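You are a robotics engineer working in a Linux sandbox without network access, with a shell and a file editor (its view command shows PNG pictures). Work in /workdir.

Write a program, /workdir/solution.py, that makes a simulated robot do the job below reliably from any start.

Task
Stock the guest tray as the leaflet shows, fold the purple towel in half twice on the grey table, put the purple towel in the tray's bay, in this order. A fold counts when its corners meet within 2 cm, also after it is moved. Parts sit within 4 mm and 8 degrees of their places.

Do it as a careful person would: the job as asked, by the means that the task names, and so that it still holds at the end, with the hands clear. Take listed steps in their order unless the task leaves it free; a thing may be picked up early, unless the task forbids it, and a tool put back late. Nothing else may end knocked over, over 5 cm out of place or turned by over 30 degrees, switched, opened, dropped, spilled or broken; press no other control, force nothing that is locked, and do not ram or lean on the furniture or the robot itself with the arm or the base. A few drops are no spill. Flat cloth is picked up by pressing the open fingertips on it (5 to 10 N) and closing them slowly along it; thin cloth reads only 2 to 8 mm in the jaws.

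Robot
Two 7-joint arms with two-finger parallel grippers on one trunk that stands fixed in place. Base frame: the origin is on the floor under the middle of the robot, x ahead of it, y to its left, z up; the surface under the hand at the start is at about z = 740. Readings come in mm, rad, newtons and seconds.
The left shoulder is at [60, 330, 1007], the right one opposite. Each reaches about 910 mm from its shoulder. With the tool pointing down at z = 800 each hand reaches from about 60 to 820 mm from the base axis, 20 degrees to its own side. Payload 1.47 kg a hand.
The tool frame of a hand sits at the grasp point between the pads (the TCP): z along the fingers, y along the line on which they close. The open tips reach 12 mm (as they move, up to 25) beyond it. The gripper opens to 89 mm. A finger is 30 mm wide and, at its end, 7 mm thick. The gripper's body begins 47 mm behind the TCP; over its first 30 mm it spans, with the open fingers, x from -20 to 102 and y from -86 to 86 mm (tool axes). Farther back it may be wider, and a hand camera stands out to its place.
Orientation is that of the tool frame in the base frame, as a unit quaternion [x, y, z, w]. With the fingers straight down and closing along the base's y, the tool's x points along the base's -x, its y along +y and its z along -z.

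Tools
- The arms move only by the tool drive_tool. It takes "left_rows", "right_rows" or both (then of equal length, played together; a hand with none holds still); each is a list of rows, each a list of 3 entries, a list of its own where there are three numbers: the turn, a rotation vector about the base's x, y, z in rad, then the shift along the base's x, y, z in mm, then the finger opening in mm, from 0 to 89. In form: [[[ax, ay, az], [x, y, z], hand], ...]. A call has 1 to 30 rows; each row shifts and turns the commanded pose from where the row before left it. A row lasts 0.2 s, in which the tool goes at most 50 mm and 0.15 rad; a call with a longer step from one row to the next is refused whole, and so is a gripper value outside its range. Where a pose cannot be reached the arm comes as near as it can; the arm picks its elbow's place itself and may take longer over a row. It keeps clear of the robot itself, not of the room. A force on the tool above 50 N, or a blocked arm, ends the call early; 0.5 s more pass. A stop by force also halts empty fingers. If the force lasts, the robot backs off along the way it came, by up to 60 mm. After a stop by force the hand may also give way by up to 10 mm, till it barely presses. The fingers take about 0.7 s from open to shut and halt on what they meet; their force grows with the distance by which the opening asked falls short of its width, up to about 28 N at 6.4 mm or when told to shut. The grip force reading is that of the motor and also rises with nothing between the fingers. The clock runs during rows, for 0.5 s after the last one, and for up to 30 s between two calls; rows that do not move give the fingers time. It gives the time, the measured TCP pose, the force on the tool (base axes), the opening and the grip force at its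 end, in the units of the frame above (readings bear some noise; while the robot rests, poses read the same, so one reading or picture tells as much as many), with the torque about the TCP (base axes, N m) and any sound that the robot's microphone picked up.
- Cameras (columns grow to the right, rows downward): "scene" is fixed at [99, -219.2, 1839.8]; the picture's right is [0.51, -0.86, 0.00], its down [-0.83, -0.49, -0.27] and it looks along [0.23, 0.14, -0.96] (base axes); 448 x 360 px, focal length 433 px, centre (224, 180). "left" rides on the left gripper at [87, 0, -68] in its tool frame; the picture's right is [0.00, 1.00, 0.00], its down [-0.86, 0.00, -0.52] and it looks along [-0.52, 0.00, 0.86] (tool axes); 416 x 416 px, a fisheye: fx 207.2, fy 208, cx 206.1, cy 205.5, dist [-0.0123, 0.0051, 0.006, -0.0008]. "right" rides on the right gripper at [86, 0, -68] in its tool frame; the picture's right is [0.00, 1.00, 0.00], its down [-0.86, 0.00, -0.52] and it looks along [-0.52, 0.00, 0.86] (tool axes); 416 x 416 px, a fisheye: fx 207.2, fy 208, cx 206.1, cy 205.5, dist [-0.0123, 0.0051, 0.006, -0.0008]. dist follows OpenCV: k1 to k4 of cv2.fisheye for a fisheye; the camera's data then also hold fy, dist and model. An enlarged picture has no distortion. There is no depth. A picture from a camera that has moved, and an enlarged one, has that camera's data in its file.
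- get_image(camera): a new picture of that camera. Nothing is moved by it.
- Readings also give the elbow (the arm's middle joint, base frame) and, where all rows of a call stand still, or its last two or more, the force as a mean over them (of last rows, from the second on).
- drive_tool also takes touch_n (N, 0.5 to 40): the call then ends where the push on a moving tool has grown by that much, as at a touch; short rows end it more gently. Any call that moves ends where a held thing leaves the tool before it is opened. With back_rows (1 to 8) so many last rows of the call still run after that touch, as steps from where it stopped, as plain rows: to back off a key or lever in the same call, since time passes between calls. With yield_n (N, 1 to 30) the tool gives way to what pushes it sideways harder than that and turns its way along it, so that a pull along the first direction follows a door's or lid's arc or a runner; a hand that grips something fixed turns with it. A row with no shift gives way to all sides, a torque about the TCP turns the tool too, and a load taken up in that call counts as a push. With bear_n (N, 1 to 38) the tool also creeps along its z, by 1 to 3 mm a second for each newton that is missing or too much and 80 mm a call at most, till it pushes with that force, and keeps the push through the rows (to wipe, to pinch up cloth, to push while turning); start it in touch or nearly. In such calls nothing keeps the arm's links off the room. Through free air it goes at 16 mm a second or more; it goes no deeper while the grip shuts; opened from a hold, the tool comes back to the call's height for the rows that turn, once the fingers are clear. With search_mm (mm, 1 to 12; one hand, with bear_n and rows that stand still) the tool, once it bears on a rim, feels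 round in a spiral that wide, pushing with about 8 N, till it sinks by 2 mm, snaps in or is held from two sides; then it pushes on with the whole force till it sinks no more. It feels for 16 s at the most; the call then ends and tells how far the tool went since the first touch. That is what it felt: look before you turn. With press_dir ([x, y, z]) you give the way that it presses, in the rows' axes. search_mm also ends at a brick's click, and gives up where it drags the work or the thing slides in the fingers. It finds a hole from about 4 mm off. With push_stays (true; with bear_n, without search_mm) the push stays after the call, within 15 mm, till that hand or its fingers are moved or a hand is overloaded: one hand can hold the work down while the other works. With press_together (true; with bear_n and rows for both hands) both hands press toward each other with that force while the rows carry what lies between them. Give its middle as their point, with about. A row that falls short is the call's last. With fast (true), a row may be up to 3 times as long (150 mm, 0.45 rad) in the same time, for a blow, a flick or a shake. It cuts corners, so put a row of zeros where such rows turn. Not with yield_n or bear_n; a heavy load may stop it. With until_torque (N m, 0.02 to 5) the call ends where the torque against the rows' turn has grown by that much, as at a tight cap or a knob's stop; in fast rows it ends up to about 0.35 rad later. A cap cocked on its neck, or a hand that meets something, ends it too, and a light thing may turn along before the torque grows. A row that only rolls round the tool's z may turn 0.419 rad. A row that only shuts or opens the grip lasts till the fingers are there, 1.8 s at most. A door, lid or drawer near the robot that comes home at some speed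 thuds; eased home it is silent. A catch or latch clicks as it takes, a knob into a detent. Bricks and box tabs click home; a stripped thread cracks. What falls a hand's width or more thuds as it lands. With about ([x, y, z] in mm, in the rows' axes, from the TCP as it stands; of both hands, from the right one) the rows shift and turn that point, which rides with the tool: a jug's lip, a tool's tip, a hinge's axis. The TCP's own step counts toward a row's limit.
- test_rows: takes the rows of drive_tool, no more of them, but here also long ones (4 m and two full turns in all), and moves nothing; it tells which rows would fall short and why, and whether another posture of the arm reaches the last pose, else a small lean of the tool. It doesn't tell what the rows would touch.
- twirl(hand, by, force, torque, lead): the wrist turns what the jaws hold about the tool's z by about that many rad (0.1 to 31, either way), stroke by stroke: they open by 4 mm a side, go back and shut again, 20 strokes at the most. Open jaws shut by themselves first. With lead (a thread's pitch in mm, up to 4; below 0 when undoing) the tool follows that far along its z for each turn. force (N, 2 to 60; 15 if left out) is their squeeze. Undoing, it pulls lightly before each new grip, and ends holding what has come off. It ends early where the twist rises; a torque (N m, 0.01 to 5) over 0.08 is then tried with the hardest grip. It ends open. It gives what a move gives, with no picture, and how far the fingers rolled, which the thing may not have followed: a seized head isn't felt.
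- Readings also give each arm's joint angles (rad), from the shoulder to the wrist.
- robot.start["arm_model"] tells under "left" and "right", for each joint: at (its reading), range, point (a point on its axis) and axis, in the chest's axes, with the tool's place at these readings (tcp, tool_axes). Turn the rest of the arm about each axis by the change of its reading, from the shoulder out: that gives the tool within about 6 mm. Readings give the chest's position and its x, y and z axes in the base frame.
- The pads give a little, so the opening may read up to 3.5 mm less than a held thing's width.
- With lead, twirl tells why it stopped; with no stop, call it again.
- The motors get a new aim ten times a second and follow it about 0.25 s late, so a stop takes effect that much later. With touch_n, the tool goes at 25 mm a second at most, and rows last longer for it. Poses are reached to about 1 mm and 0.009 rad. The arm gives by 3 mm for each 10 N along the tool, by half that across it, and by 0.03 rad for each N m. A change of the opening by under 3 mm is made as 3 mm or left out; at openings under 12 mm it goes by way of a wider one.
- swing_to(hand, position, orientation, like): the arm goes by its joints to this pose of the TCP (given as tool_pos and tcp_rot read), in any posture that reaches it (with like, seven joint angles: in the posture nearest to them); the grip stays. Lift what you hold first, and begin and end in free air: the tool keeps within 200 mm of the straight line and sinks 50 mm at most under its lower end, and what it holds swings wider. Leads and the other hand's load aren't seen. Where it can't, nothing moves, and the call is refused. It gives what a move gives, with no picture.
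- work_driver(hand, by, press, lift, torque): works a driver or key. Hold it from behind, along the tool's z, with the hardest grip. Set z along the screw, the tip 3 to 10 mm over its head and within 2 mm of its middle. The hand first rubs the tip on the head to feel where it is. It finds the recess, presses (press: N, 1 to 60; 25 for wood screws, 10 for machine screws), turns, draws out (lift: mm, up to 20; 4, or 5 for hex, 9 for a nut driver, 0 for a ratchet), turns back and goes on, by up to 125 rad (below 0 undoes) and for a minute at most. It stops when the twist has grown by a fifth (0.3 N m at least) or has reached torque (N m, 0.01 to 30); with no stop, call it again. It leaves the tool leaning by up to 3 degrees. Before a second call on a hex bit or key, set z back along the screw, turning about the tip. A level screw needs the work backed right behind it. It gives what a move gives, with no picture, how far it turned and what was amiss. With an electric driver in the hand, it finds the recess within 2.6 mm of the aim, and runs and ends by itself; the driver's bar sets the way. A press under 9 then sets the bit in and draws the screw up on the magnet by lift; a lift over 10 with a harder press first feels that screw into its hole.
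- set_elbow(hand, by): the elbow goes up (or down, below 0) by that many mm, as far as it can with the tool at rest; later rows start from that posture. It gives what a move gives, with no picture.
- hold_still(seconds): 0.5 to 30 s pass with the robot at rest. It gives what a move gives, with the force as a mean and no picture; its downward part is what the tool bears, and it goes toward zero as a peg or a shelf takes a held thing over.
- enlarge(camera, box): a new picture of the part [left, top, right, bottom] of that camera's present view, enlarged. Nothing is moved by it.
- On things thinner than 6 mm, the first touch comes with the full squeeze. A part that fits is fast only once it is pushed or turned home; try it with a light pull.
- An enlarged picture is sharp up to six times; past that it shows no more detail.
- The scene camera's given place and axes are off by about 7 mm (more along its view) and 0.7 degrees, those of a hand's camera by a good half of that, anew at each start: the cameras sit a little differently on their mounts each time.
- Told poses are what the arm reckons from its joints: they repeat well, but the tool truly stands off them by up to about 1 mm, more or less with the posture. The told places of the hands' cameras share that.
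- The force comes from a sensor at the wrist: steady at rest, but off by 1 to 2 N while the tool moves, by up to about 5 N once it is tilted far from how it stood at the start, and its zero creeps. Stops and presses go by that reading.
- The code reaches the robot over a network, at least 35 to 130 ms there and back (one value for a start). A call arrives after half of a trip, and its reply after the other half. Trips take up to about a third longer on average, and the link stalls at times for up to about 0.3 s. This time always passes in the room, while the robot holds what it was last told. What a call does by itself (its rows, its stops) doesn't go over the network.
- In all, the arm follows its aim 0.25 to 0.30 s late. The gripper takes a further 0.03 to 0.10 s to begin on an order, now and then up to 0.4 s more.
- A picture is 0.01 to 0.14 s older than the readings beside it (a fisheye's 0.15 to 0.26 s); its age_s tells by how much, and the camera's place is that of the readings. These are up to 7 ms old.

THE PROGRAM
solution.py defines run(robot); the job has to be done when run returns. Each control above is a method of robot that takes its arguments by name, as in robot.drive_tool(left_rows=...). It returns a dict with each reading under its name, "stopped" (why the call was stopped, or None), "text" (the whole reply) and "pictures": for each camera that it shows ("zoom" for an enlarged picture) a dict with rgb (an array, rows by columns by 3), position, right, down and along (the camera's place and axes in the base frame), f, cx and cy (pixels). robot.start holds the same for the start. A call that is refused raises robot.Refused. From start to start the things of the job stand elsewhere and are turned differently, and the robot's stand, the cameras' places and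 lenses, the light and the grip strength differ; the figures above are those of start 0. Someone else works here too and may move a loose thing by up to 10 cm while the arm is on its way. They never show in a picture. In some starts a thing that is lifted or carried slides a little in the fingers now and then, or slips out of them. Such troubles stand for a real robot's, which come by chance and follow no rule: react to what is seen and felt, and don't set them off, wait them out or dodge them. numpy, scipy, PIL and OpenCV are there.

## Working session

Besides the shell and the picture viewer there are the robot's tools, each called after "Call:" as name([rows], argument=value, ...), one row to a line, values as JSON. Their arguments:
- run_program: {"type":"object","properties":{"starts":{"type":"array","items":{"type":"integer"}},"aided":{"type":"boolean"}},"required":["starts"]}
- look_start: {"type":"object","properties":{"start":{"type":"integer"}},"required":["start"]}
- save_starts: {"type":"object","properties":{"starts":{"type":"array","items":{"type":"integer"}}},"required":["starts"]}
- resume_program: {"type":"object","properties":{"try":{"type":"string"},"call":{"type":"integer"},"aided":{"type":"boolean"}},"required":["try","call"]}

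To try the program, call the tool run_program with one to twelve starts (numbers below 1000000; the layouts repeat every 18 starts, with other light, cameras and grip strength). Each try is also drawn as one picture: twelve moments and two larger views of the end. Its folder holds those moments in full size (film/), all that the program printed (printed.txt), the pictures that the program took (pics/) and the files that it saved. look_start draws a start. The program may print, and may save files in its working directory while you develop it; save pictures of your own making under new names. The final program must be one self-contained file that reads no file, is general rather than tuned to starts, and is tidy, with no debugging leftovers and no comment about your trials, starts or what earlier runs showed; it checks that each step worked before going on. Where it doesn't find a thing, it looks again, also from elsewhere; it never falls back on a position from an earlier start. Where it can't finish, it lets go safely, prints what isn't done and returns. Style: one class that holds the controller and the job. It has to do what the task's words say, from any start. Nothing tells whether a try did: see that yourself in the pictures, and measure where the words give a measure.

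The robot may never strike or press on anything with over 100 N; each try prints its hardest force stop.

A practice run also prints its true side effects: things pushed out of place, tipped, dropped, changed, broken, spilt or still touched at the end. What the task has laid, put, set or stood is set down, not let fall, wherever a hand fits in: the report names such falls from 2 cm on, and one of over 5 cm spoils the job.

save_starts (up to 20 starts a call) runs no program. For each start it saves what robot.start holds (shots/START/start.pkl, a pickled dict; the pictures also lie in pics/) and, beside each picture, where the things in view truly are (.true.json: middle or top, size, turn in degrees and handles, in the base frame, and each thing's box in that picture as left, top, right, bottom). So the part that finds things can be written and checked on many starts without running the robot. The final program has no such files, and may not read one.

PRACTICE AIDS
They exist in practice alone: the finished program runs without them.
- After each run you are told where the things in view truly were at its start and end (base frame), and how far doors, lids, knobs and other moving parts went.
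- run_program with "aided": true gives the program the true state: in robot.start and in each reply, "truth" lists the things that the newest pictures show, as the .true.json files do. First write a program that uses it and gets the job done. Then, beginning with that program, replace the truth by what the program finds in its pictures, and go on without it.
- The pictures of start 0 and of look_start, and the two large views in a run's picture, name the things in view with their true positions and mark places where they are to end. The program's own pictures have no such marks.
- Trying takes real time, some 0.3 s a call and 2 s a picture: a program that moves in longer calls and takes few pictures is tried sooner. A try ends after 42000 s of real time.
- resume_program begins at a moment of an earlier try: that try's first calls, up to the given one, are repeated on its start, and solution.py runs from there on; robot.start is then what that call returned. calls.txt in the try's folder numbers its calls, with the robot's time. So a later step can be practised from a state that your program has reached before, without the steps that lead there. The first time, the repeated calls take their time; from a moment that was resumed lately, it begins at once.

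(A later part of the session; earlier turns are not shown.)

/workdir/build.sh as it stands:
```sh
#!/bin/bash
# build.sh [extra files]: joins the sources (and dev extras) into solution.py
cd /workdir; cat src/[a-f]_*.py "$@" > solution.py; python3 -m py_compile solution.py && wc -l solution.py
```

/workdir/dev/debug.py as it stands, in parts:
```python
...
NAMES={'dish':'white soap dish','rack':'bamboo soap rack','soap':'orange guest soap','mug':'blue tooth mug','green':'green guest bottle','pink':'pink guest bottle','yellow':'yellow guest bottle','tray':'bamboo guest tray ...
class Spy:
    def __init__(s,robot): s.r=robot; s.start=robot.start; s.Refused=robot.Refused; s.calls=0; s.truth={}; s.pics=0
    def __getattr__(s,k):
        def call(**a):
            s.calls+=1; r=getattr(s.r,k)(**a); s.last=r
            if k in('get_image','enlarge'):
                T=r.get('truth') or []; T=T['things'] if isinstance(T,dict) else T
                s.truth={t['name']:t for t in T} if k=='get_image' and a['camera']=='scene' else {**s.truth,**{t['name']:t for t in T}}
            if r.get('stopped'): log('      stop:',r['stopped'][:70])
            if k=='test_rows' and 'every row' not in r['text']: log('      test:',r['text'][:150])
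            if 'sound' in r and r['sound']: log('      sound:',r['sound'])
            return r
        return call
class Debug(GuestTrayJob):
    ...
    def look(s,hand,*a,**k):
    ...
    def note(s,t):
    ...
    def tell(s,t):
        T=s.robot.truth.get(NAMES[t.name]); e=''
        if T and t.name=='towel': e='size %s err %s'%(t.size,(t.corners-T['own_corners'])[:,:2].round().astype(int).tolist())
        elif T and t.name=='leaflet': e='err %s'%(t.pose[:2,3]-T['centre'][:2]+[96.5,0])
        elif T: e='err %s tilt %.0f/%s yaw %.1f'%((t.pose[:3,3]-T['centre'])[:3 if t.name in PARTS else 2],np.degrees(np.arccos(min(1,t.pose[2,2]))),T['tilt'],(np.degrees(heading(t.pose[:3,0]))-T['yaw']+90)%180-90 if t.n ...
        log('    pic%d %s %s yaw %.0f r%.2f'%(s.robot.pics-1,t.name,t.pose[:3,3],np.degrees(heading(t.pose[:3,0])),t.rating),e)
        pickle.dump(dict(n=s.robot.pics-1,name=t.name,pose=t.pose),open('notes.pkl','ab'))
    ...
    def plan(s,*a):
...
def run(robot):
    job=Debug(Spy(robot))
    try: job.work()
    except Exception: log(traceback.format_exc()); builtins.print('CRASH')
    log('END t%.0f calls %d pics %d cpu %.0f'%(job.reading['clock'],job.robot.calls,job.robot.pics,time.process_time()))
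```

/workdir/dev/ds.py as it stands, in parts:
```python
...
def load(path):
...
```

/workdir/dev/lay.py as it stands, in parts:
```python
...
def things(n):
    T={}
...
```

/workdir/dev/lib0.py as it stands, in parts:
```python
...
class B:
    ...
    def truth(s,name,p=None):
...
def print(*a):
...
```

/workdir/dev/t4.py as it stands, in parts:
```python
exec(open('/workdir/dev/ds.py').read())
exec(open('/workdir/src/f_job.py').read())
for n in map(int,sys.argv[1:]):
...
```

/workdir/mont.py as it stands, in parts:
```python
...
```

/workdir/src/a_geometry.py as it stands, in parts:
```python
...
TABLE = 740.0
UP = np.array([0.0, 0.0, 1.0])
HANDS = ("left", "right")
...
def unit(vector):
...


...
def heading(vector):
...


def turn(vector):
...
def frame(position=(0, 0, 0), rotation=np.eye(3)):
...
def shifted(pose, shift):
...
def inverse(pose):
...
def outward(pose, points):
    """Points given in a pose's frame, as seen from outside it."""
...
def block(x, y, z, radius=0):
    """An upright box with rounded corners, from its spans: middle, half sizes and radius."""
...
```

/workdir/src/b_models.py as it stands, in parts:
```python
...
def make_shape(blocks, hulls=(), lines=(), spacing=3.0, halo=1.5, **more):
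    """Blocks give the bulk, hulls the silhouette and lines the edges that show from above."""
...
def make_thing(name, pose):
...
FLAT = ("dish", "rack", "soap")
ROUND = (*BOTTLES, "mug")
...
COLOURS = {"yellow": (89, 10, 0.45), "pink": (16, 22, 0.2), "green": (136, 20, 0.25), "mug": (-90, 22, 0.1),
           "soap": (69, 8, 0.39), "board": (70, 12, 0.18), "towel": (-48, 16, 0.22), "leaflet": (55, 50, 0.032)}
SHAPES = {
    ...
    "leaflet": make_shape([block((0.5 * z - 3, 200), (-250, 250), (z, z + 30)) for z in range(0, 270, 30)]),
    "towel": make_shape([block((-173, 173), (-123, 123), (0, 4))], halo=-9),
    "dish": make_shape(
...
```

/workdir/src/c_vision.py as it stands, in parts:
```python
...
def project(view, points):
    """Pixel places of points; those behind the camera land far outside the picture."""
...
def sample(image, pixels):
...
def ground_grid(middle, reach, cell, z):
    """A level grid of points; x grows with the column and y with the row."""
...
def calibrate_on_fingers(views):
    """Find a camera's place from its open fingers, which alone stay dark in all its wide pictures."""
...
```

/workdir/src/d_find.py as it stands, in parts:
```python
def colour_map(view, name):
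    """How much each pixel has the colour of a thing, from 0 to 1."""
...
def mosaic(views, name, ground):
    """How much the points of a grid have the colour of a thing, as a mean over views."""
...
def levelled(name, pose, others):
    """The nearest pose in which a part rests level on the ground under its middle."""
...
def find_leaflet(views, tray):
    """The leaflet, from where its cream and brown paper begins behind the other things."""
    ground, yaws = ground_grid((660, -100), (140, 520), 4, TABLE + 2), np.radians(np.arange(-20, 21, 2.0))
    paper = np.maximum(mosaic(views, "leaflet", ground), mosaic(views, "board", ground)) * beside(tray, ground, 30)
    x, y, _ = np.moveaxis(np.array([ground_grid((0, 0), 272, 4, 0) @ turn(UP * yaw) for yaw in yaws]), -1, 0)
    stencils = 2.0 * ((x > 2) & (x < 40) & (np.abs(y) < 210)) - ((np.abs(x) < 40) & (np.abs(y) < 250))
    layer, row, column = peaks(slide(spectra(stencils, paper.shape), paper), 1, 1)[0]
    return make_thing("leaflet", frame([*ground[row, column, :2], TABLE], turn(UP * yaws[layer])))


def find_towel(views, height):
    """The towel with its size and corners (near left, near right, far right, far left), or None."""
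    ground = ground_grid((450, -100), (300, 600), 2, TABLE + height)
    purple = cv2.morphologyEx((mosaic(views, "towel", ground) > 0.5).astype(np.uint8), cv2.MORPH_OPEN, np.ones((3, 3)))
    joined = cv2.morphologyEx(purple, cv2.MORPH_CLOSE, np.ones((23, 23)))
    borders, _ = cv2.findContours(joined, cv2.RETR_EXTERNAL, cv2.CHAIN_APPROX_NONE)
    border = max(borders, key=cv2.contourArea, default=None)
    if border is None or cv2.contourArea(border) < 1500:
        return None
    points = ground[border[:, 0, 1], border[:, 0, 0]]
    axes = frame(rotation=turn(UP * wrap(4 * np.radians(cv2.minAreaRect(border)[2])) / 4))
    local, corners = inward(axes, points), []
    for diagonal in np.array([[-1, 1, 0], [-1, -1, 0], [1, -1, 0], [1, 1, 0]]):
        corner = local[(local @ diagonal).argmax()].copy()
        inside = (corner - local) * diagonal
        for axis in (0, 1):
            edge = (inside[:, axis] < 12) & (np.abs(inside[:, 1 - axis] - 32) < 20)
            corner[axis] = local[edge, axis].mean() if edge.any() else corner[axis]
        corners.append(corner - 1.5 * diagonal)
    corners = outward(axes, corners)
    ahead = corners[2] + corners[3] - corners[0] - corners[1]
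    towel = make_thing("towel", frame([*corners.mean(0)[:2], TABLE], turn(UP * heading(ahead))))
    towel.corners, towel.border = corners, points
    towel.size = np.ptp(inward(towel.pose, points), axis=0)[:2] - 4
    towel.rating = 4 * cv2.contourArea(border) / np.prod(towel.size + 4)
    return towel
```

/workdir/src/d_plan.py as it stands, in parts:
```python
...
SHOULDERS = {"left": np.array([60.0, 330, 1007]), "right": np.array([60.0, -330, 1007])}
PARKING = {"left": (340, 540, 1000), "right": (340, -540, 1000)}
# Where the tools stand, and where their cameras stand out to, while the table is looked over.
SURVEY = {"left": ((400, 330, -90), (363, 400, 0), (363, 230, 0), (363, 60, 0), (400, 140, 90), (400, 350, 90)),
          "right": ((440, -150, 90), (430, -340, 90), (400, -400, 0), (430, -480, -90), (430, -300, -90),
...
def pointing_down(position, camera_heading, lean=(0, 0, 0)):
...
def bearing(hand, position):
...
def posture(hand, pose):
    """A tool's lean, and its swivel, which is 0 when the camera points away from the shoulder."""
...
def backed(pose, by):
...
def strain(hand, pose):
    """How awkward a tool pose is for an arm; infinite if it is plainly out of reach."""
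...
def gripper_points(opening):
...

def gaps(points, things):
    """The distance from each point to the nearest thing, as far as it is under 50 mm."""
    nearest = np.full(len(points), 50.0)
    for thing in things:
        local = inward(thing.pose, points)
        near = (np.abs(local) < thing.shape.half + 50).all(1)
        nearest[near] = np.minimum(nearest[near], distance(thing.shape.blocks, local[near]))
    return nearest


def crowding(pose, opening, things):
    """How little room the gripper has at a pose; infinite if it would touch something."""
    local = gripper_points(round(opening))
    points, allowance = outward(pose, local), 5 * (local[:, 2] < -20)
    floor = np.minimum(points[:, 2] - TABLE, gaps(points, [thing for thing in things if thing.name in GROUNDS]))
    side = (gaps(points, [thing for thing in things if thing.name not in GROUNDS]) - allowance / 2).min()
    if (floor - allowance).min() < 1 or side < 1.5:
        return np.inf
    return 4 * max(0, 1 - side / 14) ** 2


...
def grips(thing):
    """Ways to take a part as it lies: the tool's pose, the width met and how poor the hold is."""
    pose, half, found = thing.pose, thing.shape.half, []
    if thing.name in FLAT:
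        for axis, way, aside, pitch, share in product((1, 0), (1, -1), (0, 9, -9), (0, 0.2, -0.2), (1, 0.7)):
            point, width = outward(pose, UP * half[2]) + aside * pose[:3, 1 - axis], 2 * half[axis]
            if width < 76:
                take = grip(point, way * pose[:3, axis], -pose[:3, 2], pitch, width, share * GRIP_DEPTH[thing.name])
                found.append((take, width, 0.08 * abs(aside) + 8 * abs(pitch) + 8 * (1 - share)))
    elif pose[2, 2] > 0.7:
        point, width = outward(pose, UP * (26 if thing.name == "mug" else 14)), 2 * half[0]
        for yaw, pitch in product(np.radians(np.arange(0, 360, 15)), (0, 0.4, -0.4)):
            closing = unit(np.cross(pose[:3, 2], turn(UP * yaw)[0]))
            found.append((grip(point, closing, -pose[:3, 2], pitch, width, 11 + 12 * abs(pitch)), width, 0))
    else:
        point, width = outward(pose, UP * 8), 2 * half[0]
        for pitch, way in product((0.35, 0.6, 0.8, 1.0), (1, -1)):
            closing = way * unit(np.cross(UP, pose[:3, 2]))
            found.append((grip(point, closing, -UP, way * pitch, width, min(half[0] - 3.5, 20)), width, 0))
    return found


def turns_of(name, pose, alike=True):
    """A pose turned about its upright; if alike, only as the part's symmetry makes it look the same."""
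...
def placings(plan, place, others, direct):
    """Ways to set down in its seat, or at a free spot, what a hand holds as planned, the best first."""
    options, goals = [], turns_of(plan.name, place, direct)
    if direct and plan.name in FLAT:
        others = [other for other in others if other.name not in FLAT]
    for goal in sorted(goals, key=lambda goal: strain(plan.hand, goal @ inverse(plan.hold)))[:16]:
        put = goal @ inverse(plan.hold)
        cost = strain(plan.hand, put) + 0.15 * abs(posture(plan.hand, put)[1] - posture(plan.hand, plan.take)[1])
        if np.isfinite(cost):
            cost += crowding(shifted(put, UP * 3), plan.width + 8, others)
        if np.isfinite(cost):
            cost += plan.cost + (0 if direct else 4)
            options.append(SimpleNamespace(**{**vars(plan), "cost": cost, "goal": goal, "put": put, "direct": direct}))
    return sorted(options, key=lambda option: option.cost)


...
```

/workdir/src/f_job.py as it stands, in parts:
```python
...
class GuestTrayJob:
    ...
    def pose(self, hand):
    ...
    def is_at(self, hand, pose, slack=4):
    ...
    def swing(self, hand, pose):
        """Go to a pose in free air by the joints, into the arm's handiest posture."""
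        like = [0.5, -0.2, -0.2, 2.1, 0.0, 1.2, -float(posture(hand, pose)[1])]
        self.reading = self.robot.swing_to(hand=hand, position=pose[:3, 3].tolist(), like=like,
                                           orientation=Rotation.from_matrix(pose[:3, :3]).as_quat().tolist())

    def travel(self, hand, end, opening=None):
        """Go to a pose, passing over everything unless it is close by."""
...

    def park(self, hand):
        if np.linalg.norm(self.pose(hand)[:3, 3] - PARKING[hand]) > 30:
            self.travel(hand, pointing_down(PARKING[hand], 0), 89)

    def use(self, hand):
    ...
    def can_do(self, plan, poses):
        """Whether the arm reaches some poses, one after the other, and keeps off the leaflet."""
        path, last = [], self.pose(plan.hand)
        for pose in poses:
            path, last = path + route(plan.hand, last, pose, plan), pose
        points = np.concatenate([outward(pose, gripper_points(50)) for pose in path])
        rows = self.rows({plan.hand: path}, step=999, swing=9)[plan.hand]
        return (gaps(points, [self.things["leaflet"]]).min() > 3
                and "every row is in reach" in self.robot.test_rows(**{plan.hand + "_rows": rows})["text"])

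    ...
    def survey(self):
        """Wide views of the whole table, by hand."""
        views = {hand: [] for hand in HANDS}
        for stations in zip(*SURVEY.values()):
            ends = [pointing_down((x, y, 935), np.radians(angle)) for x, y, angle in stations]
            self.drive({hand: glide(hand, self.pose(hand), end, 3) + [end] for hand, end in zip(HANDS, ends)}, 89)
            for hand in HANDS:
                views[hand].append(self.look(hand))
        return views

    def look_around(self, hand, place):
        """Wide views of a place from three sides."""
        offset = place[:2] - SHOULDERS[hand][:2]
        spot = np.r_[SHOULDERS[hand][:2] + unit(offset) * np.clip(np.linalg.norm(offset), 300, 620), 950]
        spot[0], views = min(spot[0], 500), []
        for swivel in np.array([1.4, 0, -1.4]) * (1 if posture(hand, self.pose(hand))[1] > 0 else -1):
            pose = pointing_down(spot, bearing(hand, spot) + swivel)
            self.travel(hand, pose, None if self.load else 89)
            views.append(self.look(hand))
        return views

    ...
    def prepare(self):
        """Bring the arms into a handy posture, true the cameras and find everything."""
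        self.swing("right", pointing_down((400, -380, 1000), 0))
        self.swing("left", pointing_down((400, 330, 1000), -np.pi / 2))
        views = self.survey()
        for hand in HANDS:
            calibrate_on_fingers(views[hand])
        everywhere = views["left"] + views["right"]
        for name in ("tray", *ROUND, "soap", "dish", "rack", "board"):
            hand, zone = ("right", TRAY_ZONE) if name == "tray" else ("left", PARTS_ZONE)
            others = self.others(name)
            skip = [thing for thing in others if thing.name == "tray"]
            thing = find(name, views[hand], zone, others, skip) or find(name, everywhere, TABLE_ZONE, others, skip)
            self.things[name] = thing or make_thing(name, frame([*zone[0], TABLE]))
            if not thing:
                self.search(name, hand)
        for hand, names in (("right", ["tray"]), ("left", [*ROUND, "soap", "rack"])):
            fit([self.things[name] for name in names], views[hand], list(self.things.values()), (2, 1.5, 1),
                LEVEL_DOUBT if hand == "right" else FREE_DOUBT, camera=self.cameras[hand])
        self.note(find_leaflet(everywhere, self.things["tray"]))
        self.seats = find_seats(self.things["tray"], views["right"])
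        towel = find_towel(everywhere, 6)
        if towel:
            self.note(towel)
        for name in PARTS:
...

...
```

View /workdir/v/a.png

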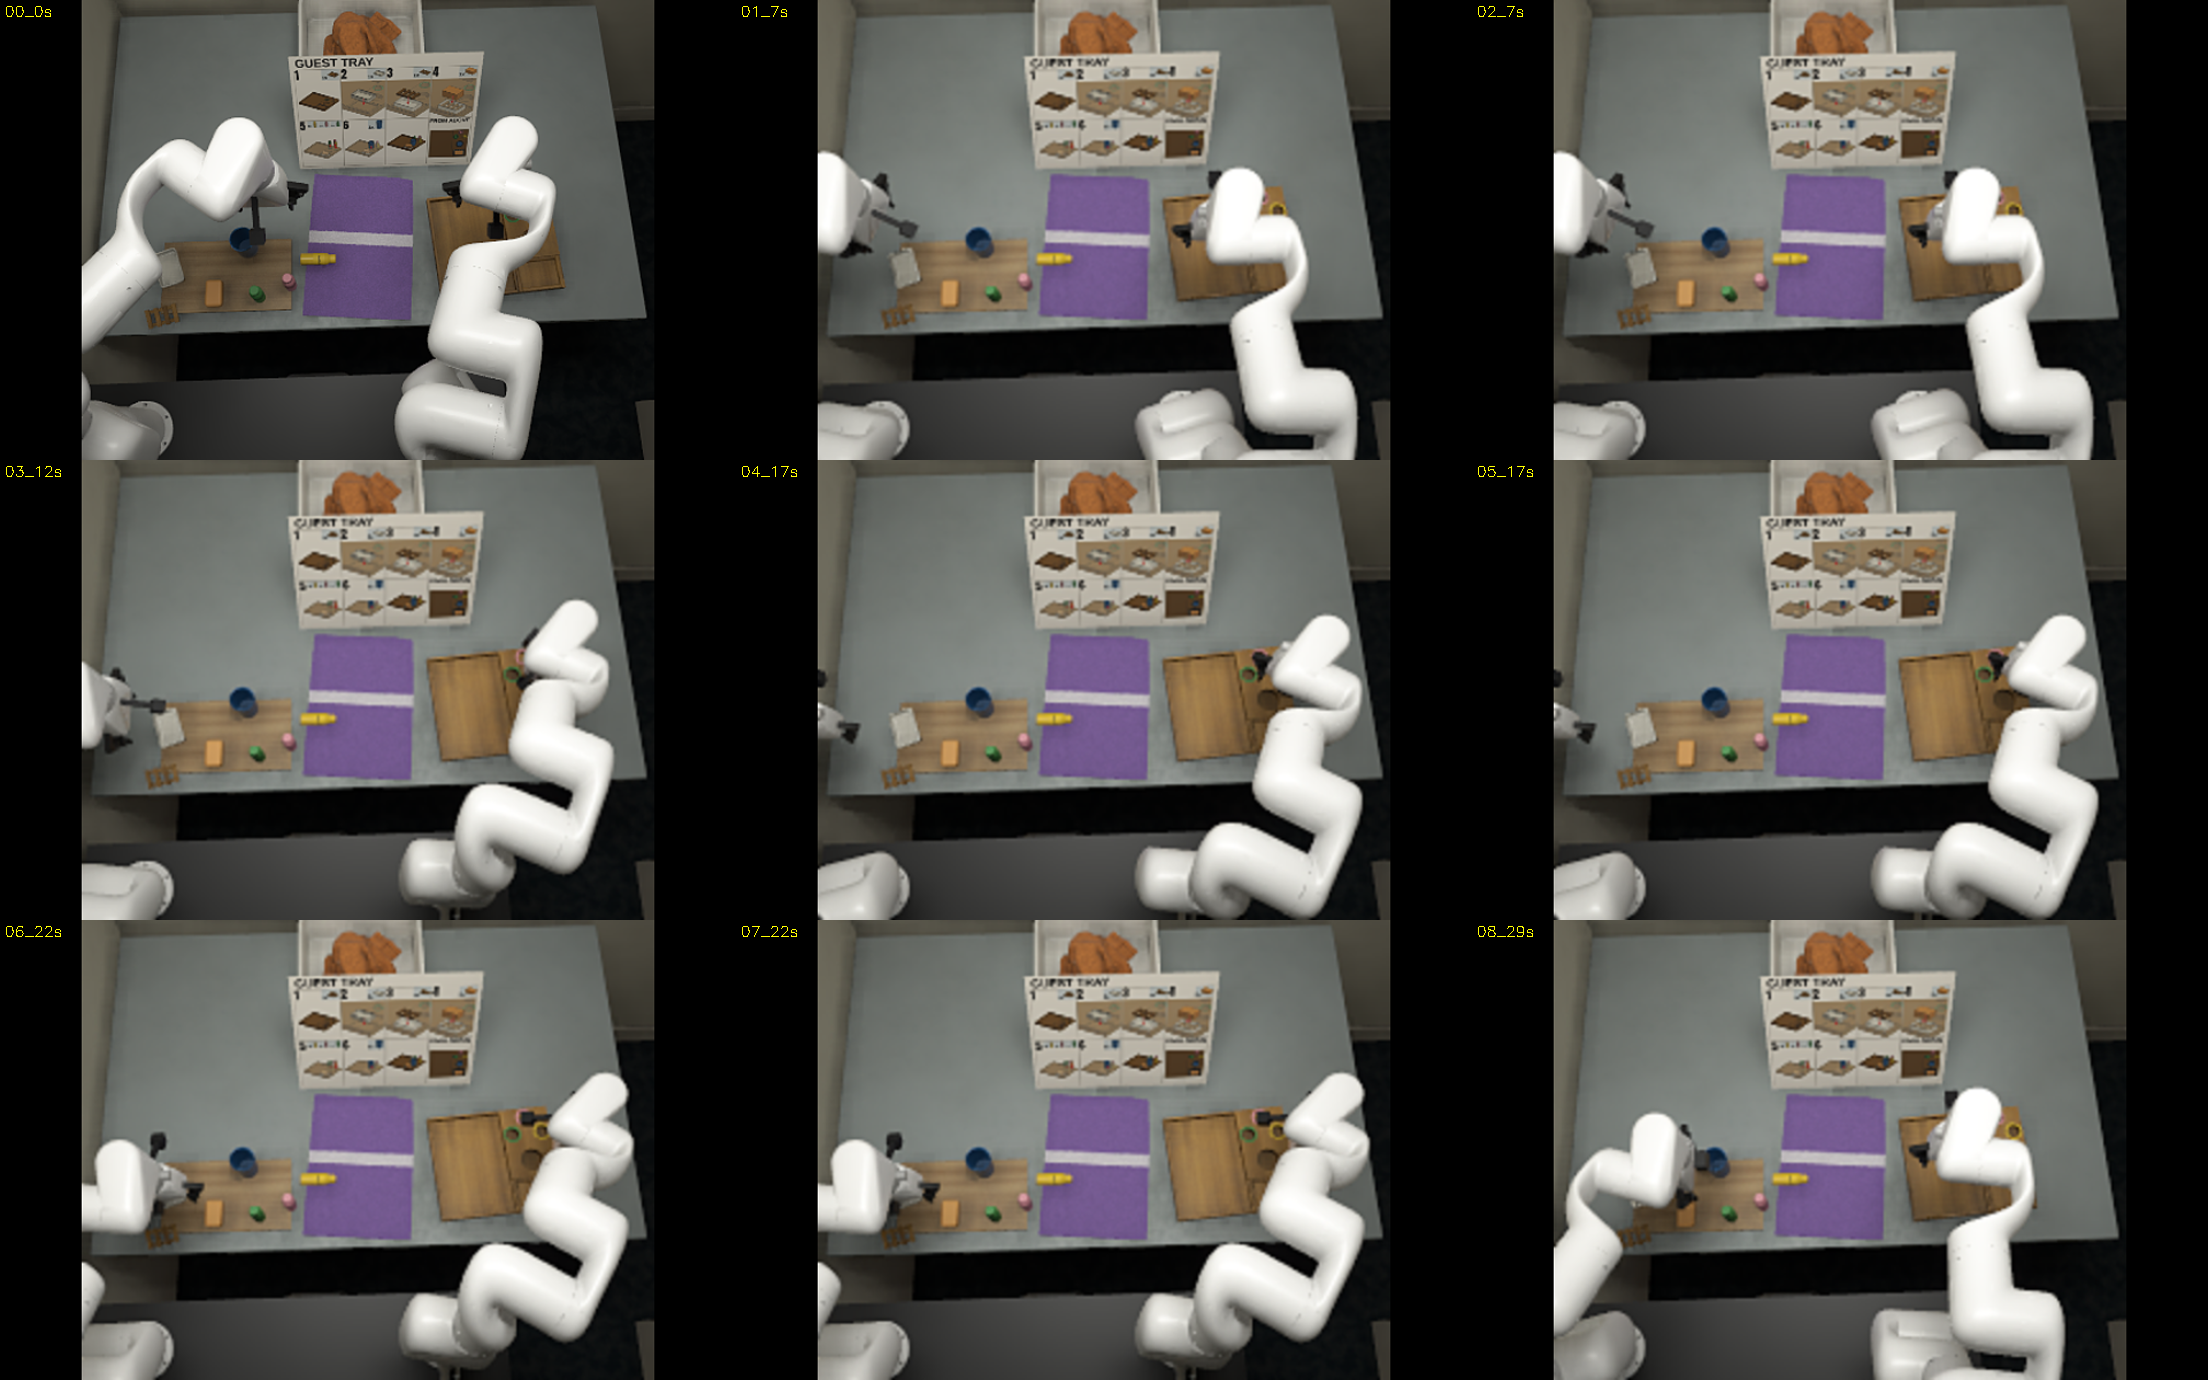

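```bash
cd /workdir; cat > dev/fk.py <<'E'
import pickle,numpy as np
from scipy.spatial.transform import Rotation as Rot
M=pickle.load(open('/workdir/shots/0/start.pkl','rb'))['arm_model']
def fk(h,q):
    m=M[h]; P=np.array(m['point']+[m['tcp']])+[0,0,1007]; A=np.array(m['axis']+[[0,0,1.]]); R=np.array(m['tool_axes']).T
    for i in range(7):
        r=Rot.from_rotvec(A[i]*(q[i]-m['at'][i])).as_matrix(); P[i+1:]=(P[i+1:]-P[i])@r.T+P[i]; A[i+1:]=A[i+1:]@r.T; R=r@R
    return P,A,R
if __name__=='__main__':
  np.set_printoptions(precision=2,suppress=True,linewidth=170)
  for tag,q in (('blocked',[0.24,-0.33,-0.05,2.2,-0.06,1.26,-1.74]),('11.4',[0.13,-0.41,-0.13,2.55,-0.06,1.0,-1.53]),('16.3 pushed',[-0.23,-0.5,0.03,2.62,-0.01,1.03,-0.22]),('21.3 pushed',[-0.02,-0.54,0.3,2.64,0.2,1.02,0.15]),('25.4',[0.07,-0.21,0.63,2.33,0.15,0.99,0.6]),('28.9',[-0.25,-0.3,0.72,2.38,0.23,1.0,1.89]),('31.4',[-0.4,-0.42,0.32,2.54,0.16,1.01,1.38]),('L1 ok',[0.32,-0.48,-0.28,2.39,-0.13,1.23,-1.45]),('L1 ok',[0.13,-0.48,0.18,2.6,0.09,1.02,0.24]),('L1 ok',[-0.08,-0.52,-0.14,2.63,-0.08,1.02,-0.16])):
    P,A,R=fk('left',q); print(tag,'elbow',P[3].round(),'axis',A[3],'housing130 y',(P[3]+130*A[3]).round(),'wrist',P[5].round(),(P[5]+100*A[5]).round(),'tcp',P[7].round())
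E
python3 dev/fk.py; cat runs/018_start24/calls.txt | head -30;  python3 mont.py v/a.png 2 1.5 runs/018_start24/p01_L.png runs/018_start24/p05_L.png runs/018_start24/p09_L.png runs/018_start24/p14_L.png
```

```text
blocked elbow [  17.  343. 1301.] axis [ 0.19  0.98 -0.02] housing130 y [  42.  471. 1299.] wrist [ 360.  276. 1274.] [ 381.  373. 1278.] tcp [ 439.  269. 1028.]
11.4 elbow [  -8.  346. 1296.] axis [ 0.01  1.   -0.05] housing130 y [  -6.  476. 1290.] wrist [ 322.  336. 1176.] [ 327.  436. 1176.] tcp [398. 332. 930.]
16.3 pushed elbow [ -32.  307. 1289.] axis [-0.2   0.98  0.01] housing130 y [ -58.  434. 1291.] wrist [ 294.  376. 1177.] [ 274.  474. 1179.] tcp [365. 396. 929.]
21.3 pushed elbow [ -47.  312. 1284.] axis [0.23 0.96 0.15] housing130 y [ -17.  437. 1304.] wrist [ 280.  250. 1173.] [ 293.  349. 1171.] tcp [357. 235. 927.]
25.4 elbow [  38.  300. 1302.] axis [0.63 0.77 0.12] housing130 y [ 120.  400. 1318.] wrist [ 301.  104. 1178.] [ 358.  186. 1177.] tcp [363.  60. 931.]
28.9 elbow [  21.  284. 1299.] axis [0.42 0.88 0.19] housing130 y [  76.  399. 1324.] wrist [ 328.  164. 1178.] [ 360.  258. 1178.] tcp [401. 140. 931.]
31.4 elbow [  -2.  286. 1295.] axis [-0.1   0.99  0.13] housing130 y [ -15.  414. 1311.] wrist [ 325.  336. 1177.] [ 306.  434. 1176.] tcp [400. 349. 930.]
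L1 ok elbow [ -21.  372. 1290.] axis [ 0.07  0.99 -0.13] housing130 y [ -12.  501. 1274.] wrist [ 325.  342. 1244.] [ 337.  441. 1244.] tcp [398. 332. 996.]
L1 ok elbow [ -30.  332. 1291.] axis [0.29 0.95 0.08] housing130 y [   7.  456. 1301.] wrist [ 291.  246. 1176.] [ 315.  343. 1177.] tcp [364. 230. 929.]
L1 ok elbow [ -41.  329. 1287.] axis [-0.2   0.98 -0.07] housing130 y [ -67.  456. 1278.] wrist [ 287.  388. 1177.] [ 271.  487. 1177.] tcp [364. 401. 931.]
1 3.9 s swing_to
2 6.5 s swing_to
3 6.6 s get_image
4 11.4 s drive_tool
5 11.5 s get_image
6 11.8 s get_image
7 12.0 s enlarge
8 12.2 s enlarge
9 16.3 s drive_tool
10 16.4 s get_image
11 16.6 s get_image
12 16.8 s enlarge
13 17.1 s enlarge
14 21.3 s drive_tool
15 21.4 s get_image
16 21.6 s get_image
17 21.9 s enlarge
18 22.2 s enlarge
19 25.4 s drive_tool
20 25.5 s get_image
21 28.9 s drive_tool
22 28.9 s get_image
23 31.4 s drive_tool
24 31.4 s get_image
25 34.7 s drive_tool
26 34.8 s get_image
```

View /workdir/v/a.png

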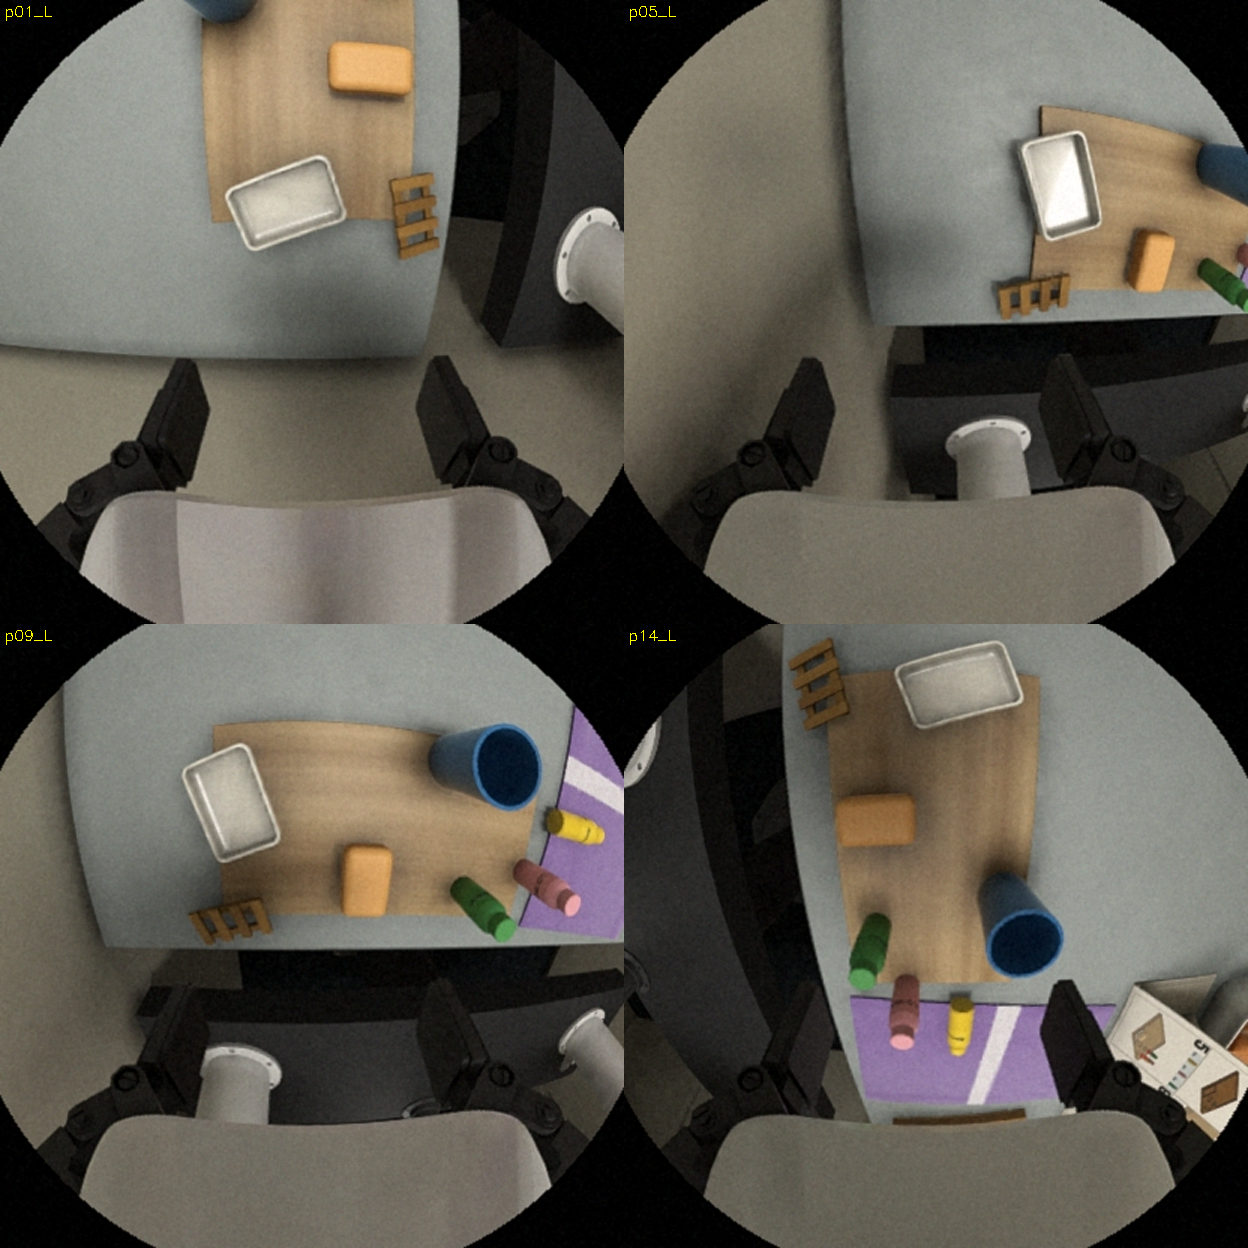

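```bash
cd /workdir; python3 - <<'E'
p='src/d_find.py'; s=open(p).read()
s=s.replace('''def find_towel(''','''def find_walls(views):
    """The walls beside the table, from the long straight line of its left edge."""
    ground = ground_grid((460, 590), (160, 190), 4, TABLE)
    total, count = 0, 0.05
    for view in views:
        pixels = project(view, ground)
        room = ndimage.minimum_filter(sample(view.room, pixels), 5)
        change = ndimage.gaussian_filter(sample(view.lab, pixels) * [1, 4, 4], (2, 2, 0), order=(1, 0, 0))
        total, count = total + room[..., None] * change, count + room
    steps = np.linalg.norm(total, axis=2) / count
    return make_thing("walls", frame([460, ground[np.median(steps, 1).argmax(), 0, 1], TABLE]))


def find_towel(''')
open(p,'w').write(s)
p='src/b_models.py'; s=open(p).read()
s=s.replace('''    "towel": make_shape(''','''    "walls": make_shape([block((-900, 900), span, (0, 900)) for span in ((15, 500), (-1950, -1470))]),
    "towel": make_shape(''')
open(p,'w').write(s)
E
cat > dev/t3.py <<'E'
exec(open('/workdir/dev/ds.py').read())
for n in map(int,sys.argv[1:]):
    V,C,T=load(n); L=[v for v in V if v.tag=='L']; e=T['grey table']['top'][1]+630
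    a=[find_walls(W).pose[1,3]-e for W in ([L[0]],[L[0],L[2]],L)]
    calibrate_on_fingers(L); print(n,e,a,find_walls(L).pose[1,3]-e)
E
export OMP_NUM_THREADS=1
(python3 dev/t3.py 0 1 2 3 4 5 6 7 8 > dev/o1.txt &  python3 dev/t3.py 9 10 11 12 13 14 15 16 17 > dev/o2.txt; wait); cat dev/o1.txt dev/o2.txt | sed 's/np.float64//g'
```

```text
0 610.0 [(14.0), (14.0), (14.0)] 6.0
1 510.0 [(6.0), (10.0), (10.0)] 10.0
2 560.0 [(4.0), (8.0), (8.0)] 4.0
3 660.0 [(20.0), (20.0), (20.0)] 8.0
4 560.0 [(-124.0), (-128.0), (-132.0)] -128.0
5 610.0 [(10.0), (10.0), (10.0)] 10.0
6 460.0 [(0.0), (0.0), (4.0)] 8.0
7 610.0 [(2.0), (-2.0), (2.0)] 6.0
8 610.0 [(10.0), (14.0), (10.0)] 6.0
9 560.0 [(8.0), (8.0), (8.0)] 8.0
10 560.0 [(12.0), (12.0), (8.0)] 8.0
11 560.0 [(4.0), (8.0), (8.0)] 8.0
12 560.0 [(12.0), (8.0), (8.0)] 4.0
13 660.0 [(16.0), (-128.0), (-132.0)] -140.0
14 560.0 [(12.0), (4.0), (0.0)] 4.0
15 660.0 [(0.0), (0.0), (-4.0)] 4.0
16 560.0 [(4.0), (4.0), (4.0)] 8.0
17 560.0 [(8.0), (4.0), (4.0)] 4.0
```

```bash
cd /workdir; python3 - <<'E'
p='src/d_find.py'; s=open(p).read()
s=s.replace('ground_grid((460, 590), (160, 190), 4, TABLE)','ground_grid((480, 590), (180, 190), 4, TABLE)').replace('np.median(steps, 1).argmax()','np.percentile(steps, 25, axis=1).argmax()')
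open(p,'w').write(s)

p='src/d_plan.py'; s=open(p).read()
s=s.replace('''PARKING = {"left": (340, 540, 1000), "right": (340, -540, 1000)}''','''# Where the tools wait and where they look over the table from, and which way their cameras stand out.
PARKING = {"left": (300, 480, 60), "right": (340, -540, 0)}''')
s=s.replace('''# Where the tools stand, and where their cameras stand out to, while the table is looked over.
''','')
s=s.replace('''    points, allowance = outward(pose, local), 5 * (local[:, 2] < -20)
''','''    points, allowance = outward(pose, local), 5 * (local[:, 2] < -20)
    if gaps(forearm_points(pose), things).min() < 0:
        return np.inf
''')
s=s.replace('''def gaps(''','''def forearm_points(pose):
    """How far to either side the forearm may bulge out above a tool."""
    return backed(pose, 250)[:3, 3] + [[0, 125, 50], [0, -125, 50]]


def gaps(''')
s=s.replace('''        for pitch, way in product((0.35, 0.6, 0.8, 1.0), (1, -1)):''','''        for pitch, way in product((-0.35, 0, 0.35, 0.6, 0.8, 1.0), (1, -1)):''')
s=s.replace('''    options, goals = [], turns_of(plan.name, place, direct)
    if direct and plan.name in FLAT:
        others = [other for other in others if other.name not in FLAT]
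    for goal in sorted(goals, key=lambda goal: strain(plan.hand, goal @ inverse(plan.hold)))[:16]:
        put = goal @ inverse(plan.hold)
        cost = strain(plan.hand, put) + 0.15 * abs(posture(plan.hand, put)[1] - posture(plan.hand, plan.take)[1])
        if np.isfinite(cost):
            cost += crowding(shifted(put, UP * 3), plan.width + 8, others)
        if np.isfinite(cost):
            cost += plan.cost + (0 if direct else 4)
''','''    options, goals, extra = [], turns_of(plan.name, place, direct), 0 if direct else 4
    if direct and plan.name in FLAT:
        others = [other for other in others if other.name not in FLAT]
    if not direct and plan.name in ROUND and plan.hold[2, 2] > -0.3:
        lying = levelled(plan.name, frame(place[:3, 3], pointing_down(UP, 0)[:3, :3] @ plan.hold[:3, :3]), others)
        goals, extra = [frame(lying[:3, 3], goal[:3, :3] @ lying[:3, :3]) for goal in goals], 14
    for goal in sorted(goals, key=lambda goal: strain(plan.hand, goal @ inverse(plan.hold)))[:16]:
        put = goal @ inverse(plan.hold)
        cost = strain(plan.hand, put) + 0.15 * abs(posture(plan.hand, put)[1] - posture(plan.hand, plan.take)[1])
        if np.isfinite(cost):
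            cost += crowding(shifted(put, UP * 3), plan.width + 8, others)
        if np.isfinite(cost):
            cost += plan.cost + extra
''')
s=s.replace('''    """Ways to set down in its seat, or at a free spot, what a hand holds as planned, the best first."""''','''    """Ways to set down in its seat, or at a free spot, what a hand holds as planned, the best first.

    A round part that is held too squarely from the side to be stood up is laid down again.
    """''')
open(p,'w').write(s)

p='src/f_job.py'; s=open(p).read()
s=s.replace('''        like = [0.5, -0.2, -0.2, 2.1, 0.0, 1.2, -float(posture(hand, pose)[1])]
        self.reading = self.robot.swing_to(hand=hand, position=pose[:3, 3].tolist(), like=like,
                                           orientation=Rotation.from_matrix(pose[:3, :3]).as_quat().tolist())
''','''        side, swivel = 1 if hand == "left" else -1, posture(hand, pose)[1]
        like = np.array([-side * bearing(hand, pose[:3, 3]) - 0.4, -0.4, 0.35, 2.3, 0.15, 1.2, side * swivel])
        self.reading = self.robot.swing_to(hand=hand, position=pose[:3, 3].tolist(), like=like.tolist(),
                                           orientation=Rotation.from_matrix(pose[:3, :3]).as_quat().tolist())
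        if self.reading["stopped"]:
            raise RuntimeError(self.reading["stopped"])
''')
s=s.replace('''    def park(self, hand):
        if np.linalg.norm(self.pose(hand)[:3, 3] - PARKING[hand]) > 30:
            self.travel(hand, pointing_down(PARKING[hand], 0), 89)
''','''    def station(self, x, y, angle, z):
        """A pose above the table, with room left between the arm and the wall."""
        limit = self.things["walls"].pose[1, 3] - 130 if "walls" in self.things else 300
        return pointing_down((x, min(y, limit), z), np.radians(angle))

    def park(self, hand):
        pose = self.station(*PARKING[hand], 1040)
        if not self.is_at(hand, pose, 30):
            self.travel(hand, pose, 89)
''')
s=s.replace('''        """Whether the arm reaches some poses, one after the other, and keeps off the leaflet."""''','''        """Whether the arm reaches some poses in turn and keeps off the leaflet, the walls and the other hand."""''')
s=s.replace('''        points = np.concatenate([outward(pose, gripper_points(50)) for pose in path])
        rows = self.rows({plan.hand: path}, step=999, swing=9)[plan.hand]
        return (gaps(points, [self.things["leaflet"]]).min() > 3
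''','''        points = np.concatenate([np.r_[outward(pose, gripper_points(50)), forearm_points(pose)] for pose in path])
        rows = self.rows({plan.hand: path}, step=999, swing=9)[plan.hand]
        other = self.pose(HANDS[plan.hand == "left"])
        return (gaps(points, [self.things["leaflet"], self.things["walls"]]).min() > 0
                and np.linalg.norm((points - other[:3, 3])[:, :2], axis=1).min() > 70
''')
s=s.replace('''            ends = [pointing_down((x, y, 935), np.radians(angle)) for x, y, angle in stations]
''','''            ends = [self.station(*station, 935) for station in stations]
''')
s=s.replace('''        spot = np.r_[SHOULDERS[hand][:2] + unit(offset) * np.clip(np.linalg.norm(offset), 300, 620), 950]
        spot[0], views = min(spot[0], 500), []
        for swivel in np.array([1.4, 0, -1.4]) * (1 if posture(hand, self.pose(hand))[1] > 0 else -1):
            pose = pointing_down(spot, bearing(hand, spot) + swivel)
            self.travel(hand, pose, None if self.load else 89)
''','''        x, y = SHOULDERS[hand][:2] + unit(offset) * np.clip(np.linalg.norm(offset), 300, 600)
        views = []
        for swivel in np.array([80, 0, -80]) * (1 if posture(hand, self.pose(hand))[1] > 0 else -1):
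            pose = self.station(min(x, 500), y, np.degrees(heading(offset)) + swivel, 950)
            self.travel(hand, pose, None if self.load else 89)
''')
s=s.replace('''        self.swing("left", pointing_down((400, 330, 1000), -np.pi / 2))
        views = self.survey()
''','''        self.swing("left", pointing_down((400, 290, 1000), -np.pi / 2))
        self.note(find_walls([self.look("left")]))
        views = self.survey()
''')
s=s.replace('''        everywhere = views["left"] + views["right"]
''','''        everywhere = views["left"] + views["right"]
        self.note(find_walls(views["left"]))
''')
open(p,'w').write(s)

p='dev/debug.py'; s=open(p).read()
s=s.replace("T=s.robot.truth.get(NAMES[t.name])","T=s.robot.truth.get(NAMES.get(t.name))")
s=s.replace('''            if r.get('stopped')''','''            if 'left_joint angles' in r:
                P,A=fk(s.start['arm_model']['left'],r['left_joint angles']); e=max((P[3]+150*A[3])[1],0); w=(P[5]+120*A[5])[1]
                s.elbow=max(s.elbow,e); s.wrist=max(s.wrist,w)
            if r.get('stopped')''')
s=s.replace('class Spy:\n','''def fk(m,q):
    P=np.array(m['point'],float); A=np.array(m['axis'],float)
    for i in range(7):
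        r=turn(A[i]*(q[i]-m['at'][i])); P[i+1:]=(P[i+1:]-P[i])@r.T+P[i]; A[i+1:]=A[i+1:]@r.T
    return P,A
class Spy:
    elbow=wrist=0
''')
s=s.replace("""job.robot.pics,time.process_time()))""","""job.robot.pics,time.process_time()),'left bulges %.0f %.0f'%(job.robot.elbow,job.robot.wrist))""")
open(p,'w').write(s)
E
export OMP_NUM_THREADS=1
(python3 dev/t3.py 4 13 6 1 3 15 > dev/o1.txt &  python3 dev/t3.py 9 10 11 12 14 0 > dev/o2.txt; wait); cat dev/o1.txt dev/o2.txt | sed 's/np.float64//g'; ./build.sh dev/debug.py
```

```text
4 560.0 [(-140.0), (-140.0), (-24.0)] -136.0
13 660.0 [(20.0), (20.0), (20.0)] 40.0
6 460.0 [(0.0), (0.0), (4.0)] 8.0
1 510.0 [(-86.0), (-90.0), (10.0)] 10.0
3 660.0 [(48.0), (48.0), (44.0)] 52.0
15 660.0 [(40.0), (40.0), (40.0)] 32.0
9 560.0 [(-128.0), (-128.0), (-128.0)] -132.0
10 560.0 [(-120.0), (-128.0), (-112.0)] -20.0
11 560.0 [(-152.0), (-116.0), (-76.0)] -140.0
12 560.0 [(-144.0), (-144.0), (-140.0)] -20.0
14 560.0 [(-136.0), (-132.0), (-24.0)] -8.0
0 610.0 [(94.0), (94.0), (98.0)] 82.0
1319 solution.py
```

```bash
cd /workdir; python3 - <<'E'
p='src/d_find.py'; s=open(p).read()
i=s.index('def find_walls'); j=s.index('def find_towel')
s=s[:i]+'''def find_walls(views):
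    """The walls beside the table, from where its grey gives way to cream on the left."""
    ground, surplus = ground_grid((500, 580), (160, 180), 4, TABLE), 0
    for view in views:
        pixels = project(view, ground)
        surplus = surplus + (sample(view.room, pixels) * (sample(colour_map(view, "cream"), pixels) - 0.6)).sum(1)
    return make_thing("walls", frame([500, ground[np.cumsum(surplus).argmin(), 0, 1], TABLE]))


'''+s[j:]
s=s.replace('mosaic(views, "leaflet", ground)','mosaic(views, "cream", ground)')
open(p,'w').write(s)
p='src/b_models.py'; s=open(p).read()
s=s.replace('"leaflet": (55, 50, 0.032)','"cream": (70, 60, 0.032)')
open(p,'w').write(s)
E
cat > dev/t3.py <<'E'
exec(open('/workdir/dev/ds.py').read())
for n in map(int,sys.argv[1:]):
    V,C,T=load(n); L=[v for v in V if v.tag=='L']; e=T['grey table']['top'][1]+630
    a=[find_walls(W).pose[1,3]-e for W in ([L[0]],[L[0],L[2]],L)]
    lab=sample(L[0].lab,project(L[0],np.array([[[450,e+d,740] for d in (-100,-30,15,40,80)]])))[0]
    for h in HANDS: calibrate_on_fingers([v for v in V if v.hand==h and v.fisheye is not None])
    A=[v for v in V if v.fisheye is not None]; l=find_leaflet(A,make_thing('tray',pickle.load(open('/workdir/dev/world%d.pkl'%n,'rb'))['tray']))
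    print(n,e,a,find_walls(L).pose[1,3]-e,lab.round().astype(int).tolist(),'leaf %s %.0f'%((l.pose[:2,3]-T['guest tray leaflet']['centre'][:2]+[96.5,0]).round(),np.degrees(heading(l.pose[:3,0]))))
E
export OMP_NUM_THREADS=1
(python3 dev/t3.py 0 1 2 3 4 5 6 7 8 > dev/o1.txt &  python3 dev/t3.py 9 10 11 12 13 14 15 16 17 > dev/o2.txt; wait); cat dev/o1.txt dev/o2.txt | sed 's/np.float64//g'
```

```text
0 610.0 [(14.0), (14.0), (10.0)] 2.0 [[36, -1, 1], [37, 0, 1], [28, 0, 1], [24, 1, 4], [31, 1, 6]] leaf [0. 4.] -2
1 510.0 [(2.0), (6.0), (10.0)] 6.0 [[32, 0, 1], [34, 0, 1], [20, 1, 4], [28, 1, 6], [34, 1, 6]] leaf [ 8. -2.] -2
2 560.0 [(0.0), (4.0), (8.0)] 4.0 [[32, 0, 1], [35, 0, 1], [18, 0, 4], [27, 1, 5], [33, 1, 6]] leaf [0. 3.] 0
3 660.0 [(16.0), (16.0), (20.0)] 4.0 [[41, 1, 3], [38, 0, 0], [32, 0, 1], [24, 1, 4], [33, 1, 5]] leaf [2. 0.] -2
4 560.0 [(4.0), (4.0), (0.0)] 4.0 [[34, 0, 1], [37, 0, 0], [21, 1, 3], [29, 1, 4], [36, 1, 5]] leaf [2. 0.] 2
5 610.0 [(10.0), (10.0), (10.0)] 10.0 [[28, 0, 0], [38, 0, -1], [22, 0, 2], [27, 0, 4], [34, 1, 5]] leaf [16. 30.] -8
6 460.0 [(0.0), (0.0), (4.0)] 8.0 [[37, 0, 0], [33, 0, 0], [18, 0, 3], [27, 0, 5], [31, 1, 5]] leaf [-4. -4.] 2
7 610.0 [(-2.0), (-2.0), (2.0)] 6.0 [[36, 0, 0], [38, 0, 0], [23, 1, 4], [31, 1, 5], [36, 1, 6]] leaf [-2. -2.] 2
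8 610.0 [(10.0), (10.0), (10.0)] 6.0 [[39, 0, 1], [40, 0, 0], [24, 1, 3], [27, 1, 5], [34, 1, 6]] leaf [12.  6.] -6
9 560.0 [(8.0), (8.0), (4.0)] 4.0 [[35, 0, 2], [38, 0, 1], [23, 0, 4], [27, 1, 4], [34, 1, 6]] leaf [-4. 32.] -2
10 560.0 [(8.0), (8.0), (8.0)] 8.0 [[32, 0, 1], [36, 0, 0], [21, 1, 3], [26, 1, 5], [34, 1, 6]] leaf [ 6. -3.] -2
11 560.0 [(4.0), (4.0), (8.0)] 8.0 [[36, 1, 35], [36, 0, 0], [20, 0, 3], [27, 0, 5], [33, 1, 5]] leaf [6. 0.] -4
12 560.0 [(8.0), (8.0), (8.0)] 4.0 [[30, 0, 1], [35, 0, 0], [20, 1, 3], [25, 1, 4], [33, 1, 5]] leaf [-2.  0.] -2
13 660.0 [(12.0), (12.0), (12.0)] 4.0 [[34, -2, 2], [38, -1, 1], [32, 0, 2], [25, 1, 5], [32, 1, 5]] leaf [10.  0.] -4
14 560.0 [(8.0), (8.0), (0.0)] 4.0 [[33, 0, 0], [36, -1, 1], [22, 0, 3], [27, 0, 5], [33, 1, 5]] leaf [2. 8.] -2
15 660.0 [(-4.0), (-4.0), (-8.0)] 4.0 [[38, -1, 0], [38, 0, 1], [24, 1, 4], [31, 1, 5], [35, 1, 6]] leaf [6. 0.] -2
16 560.0 [(0.0), (0.0), (4.0)] 8.0 [[3, -1, -6], [36, 0, -1], [20, 1, 3], [29, 1, 5], [34, 1, 5]] leaf [2. 0.] -2
17 560.0 [(4.0), (4.0), (4.0)] 8.0 [[34, 0, 1], [38, 0, 0], [21, 1, 3], [28, 1, 4], [33, 1, 5]] leaf [0. 0.] -2
```

```bash
cd /workdir; ./build.sh dev/debug.py
```

```text
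1315 solution.py
```

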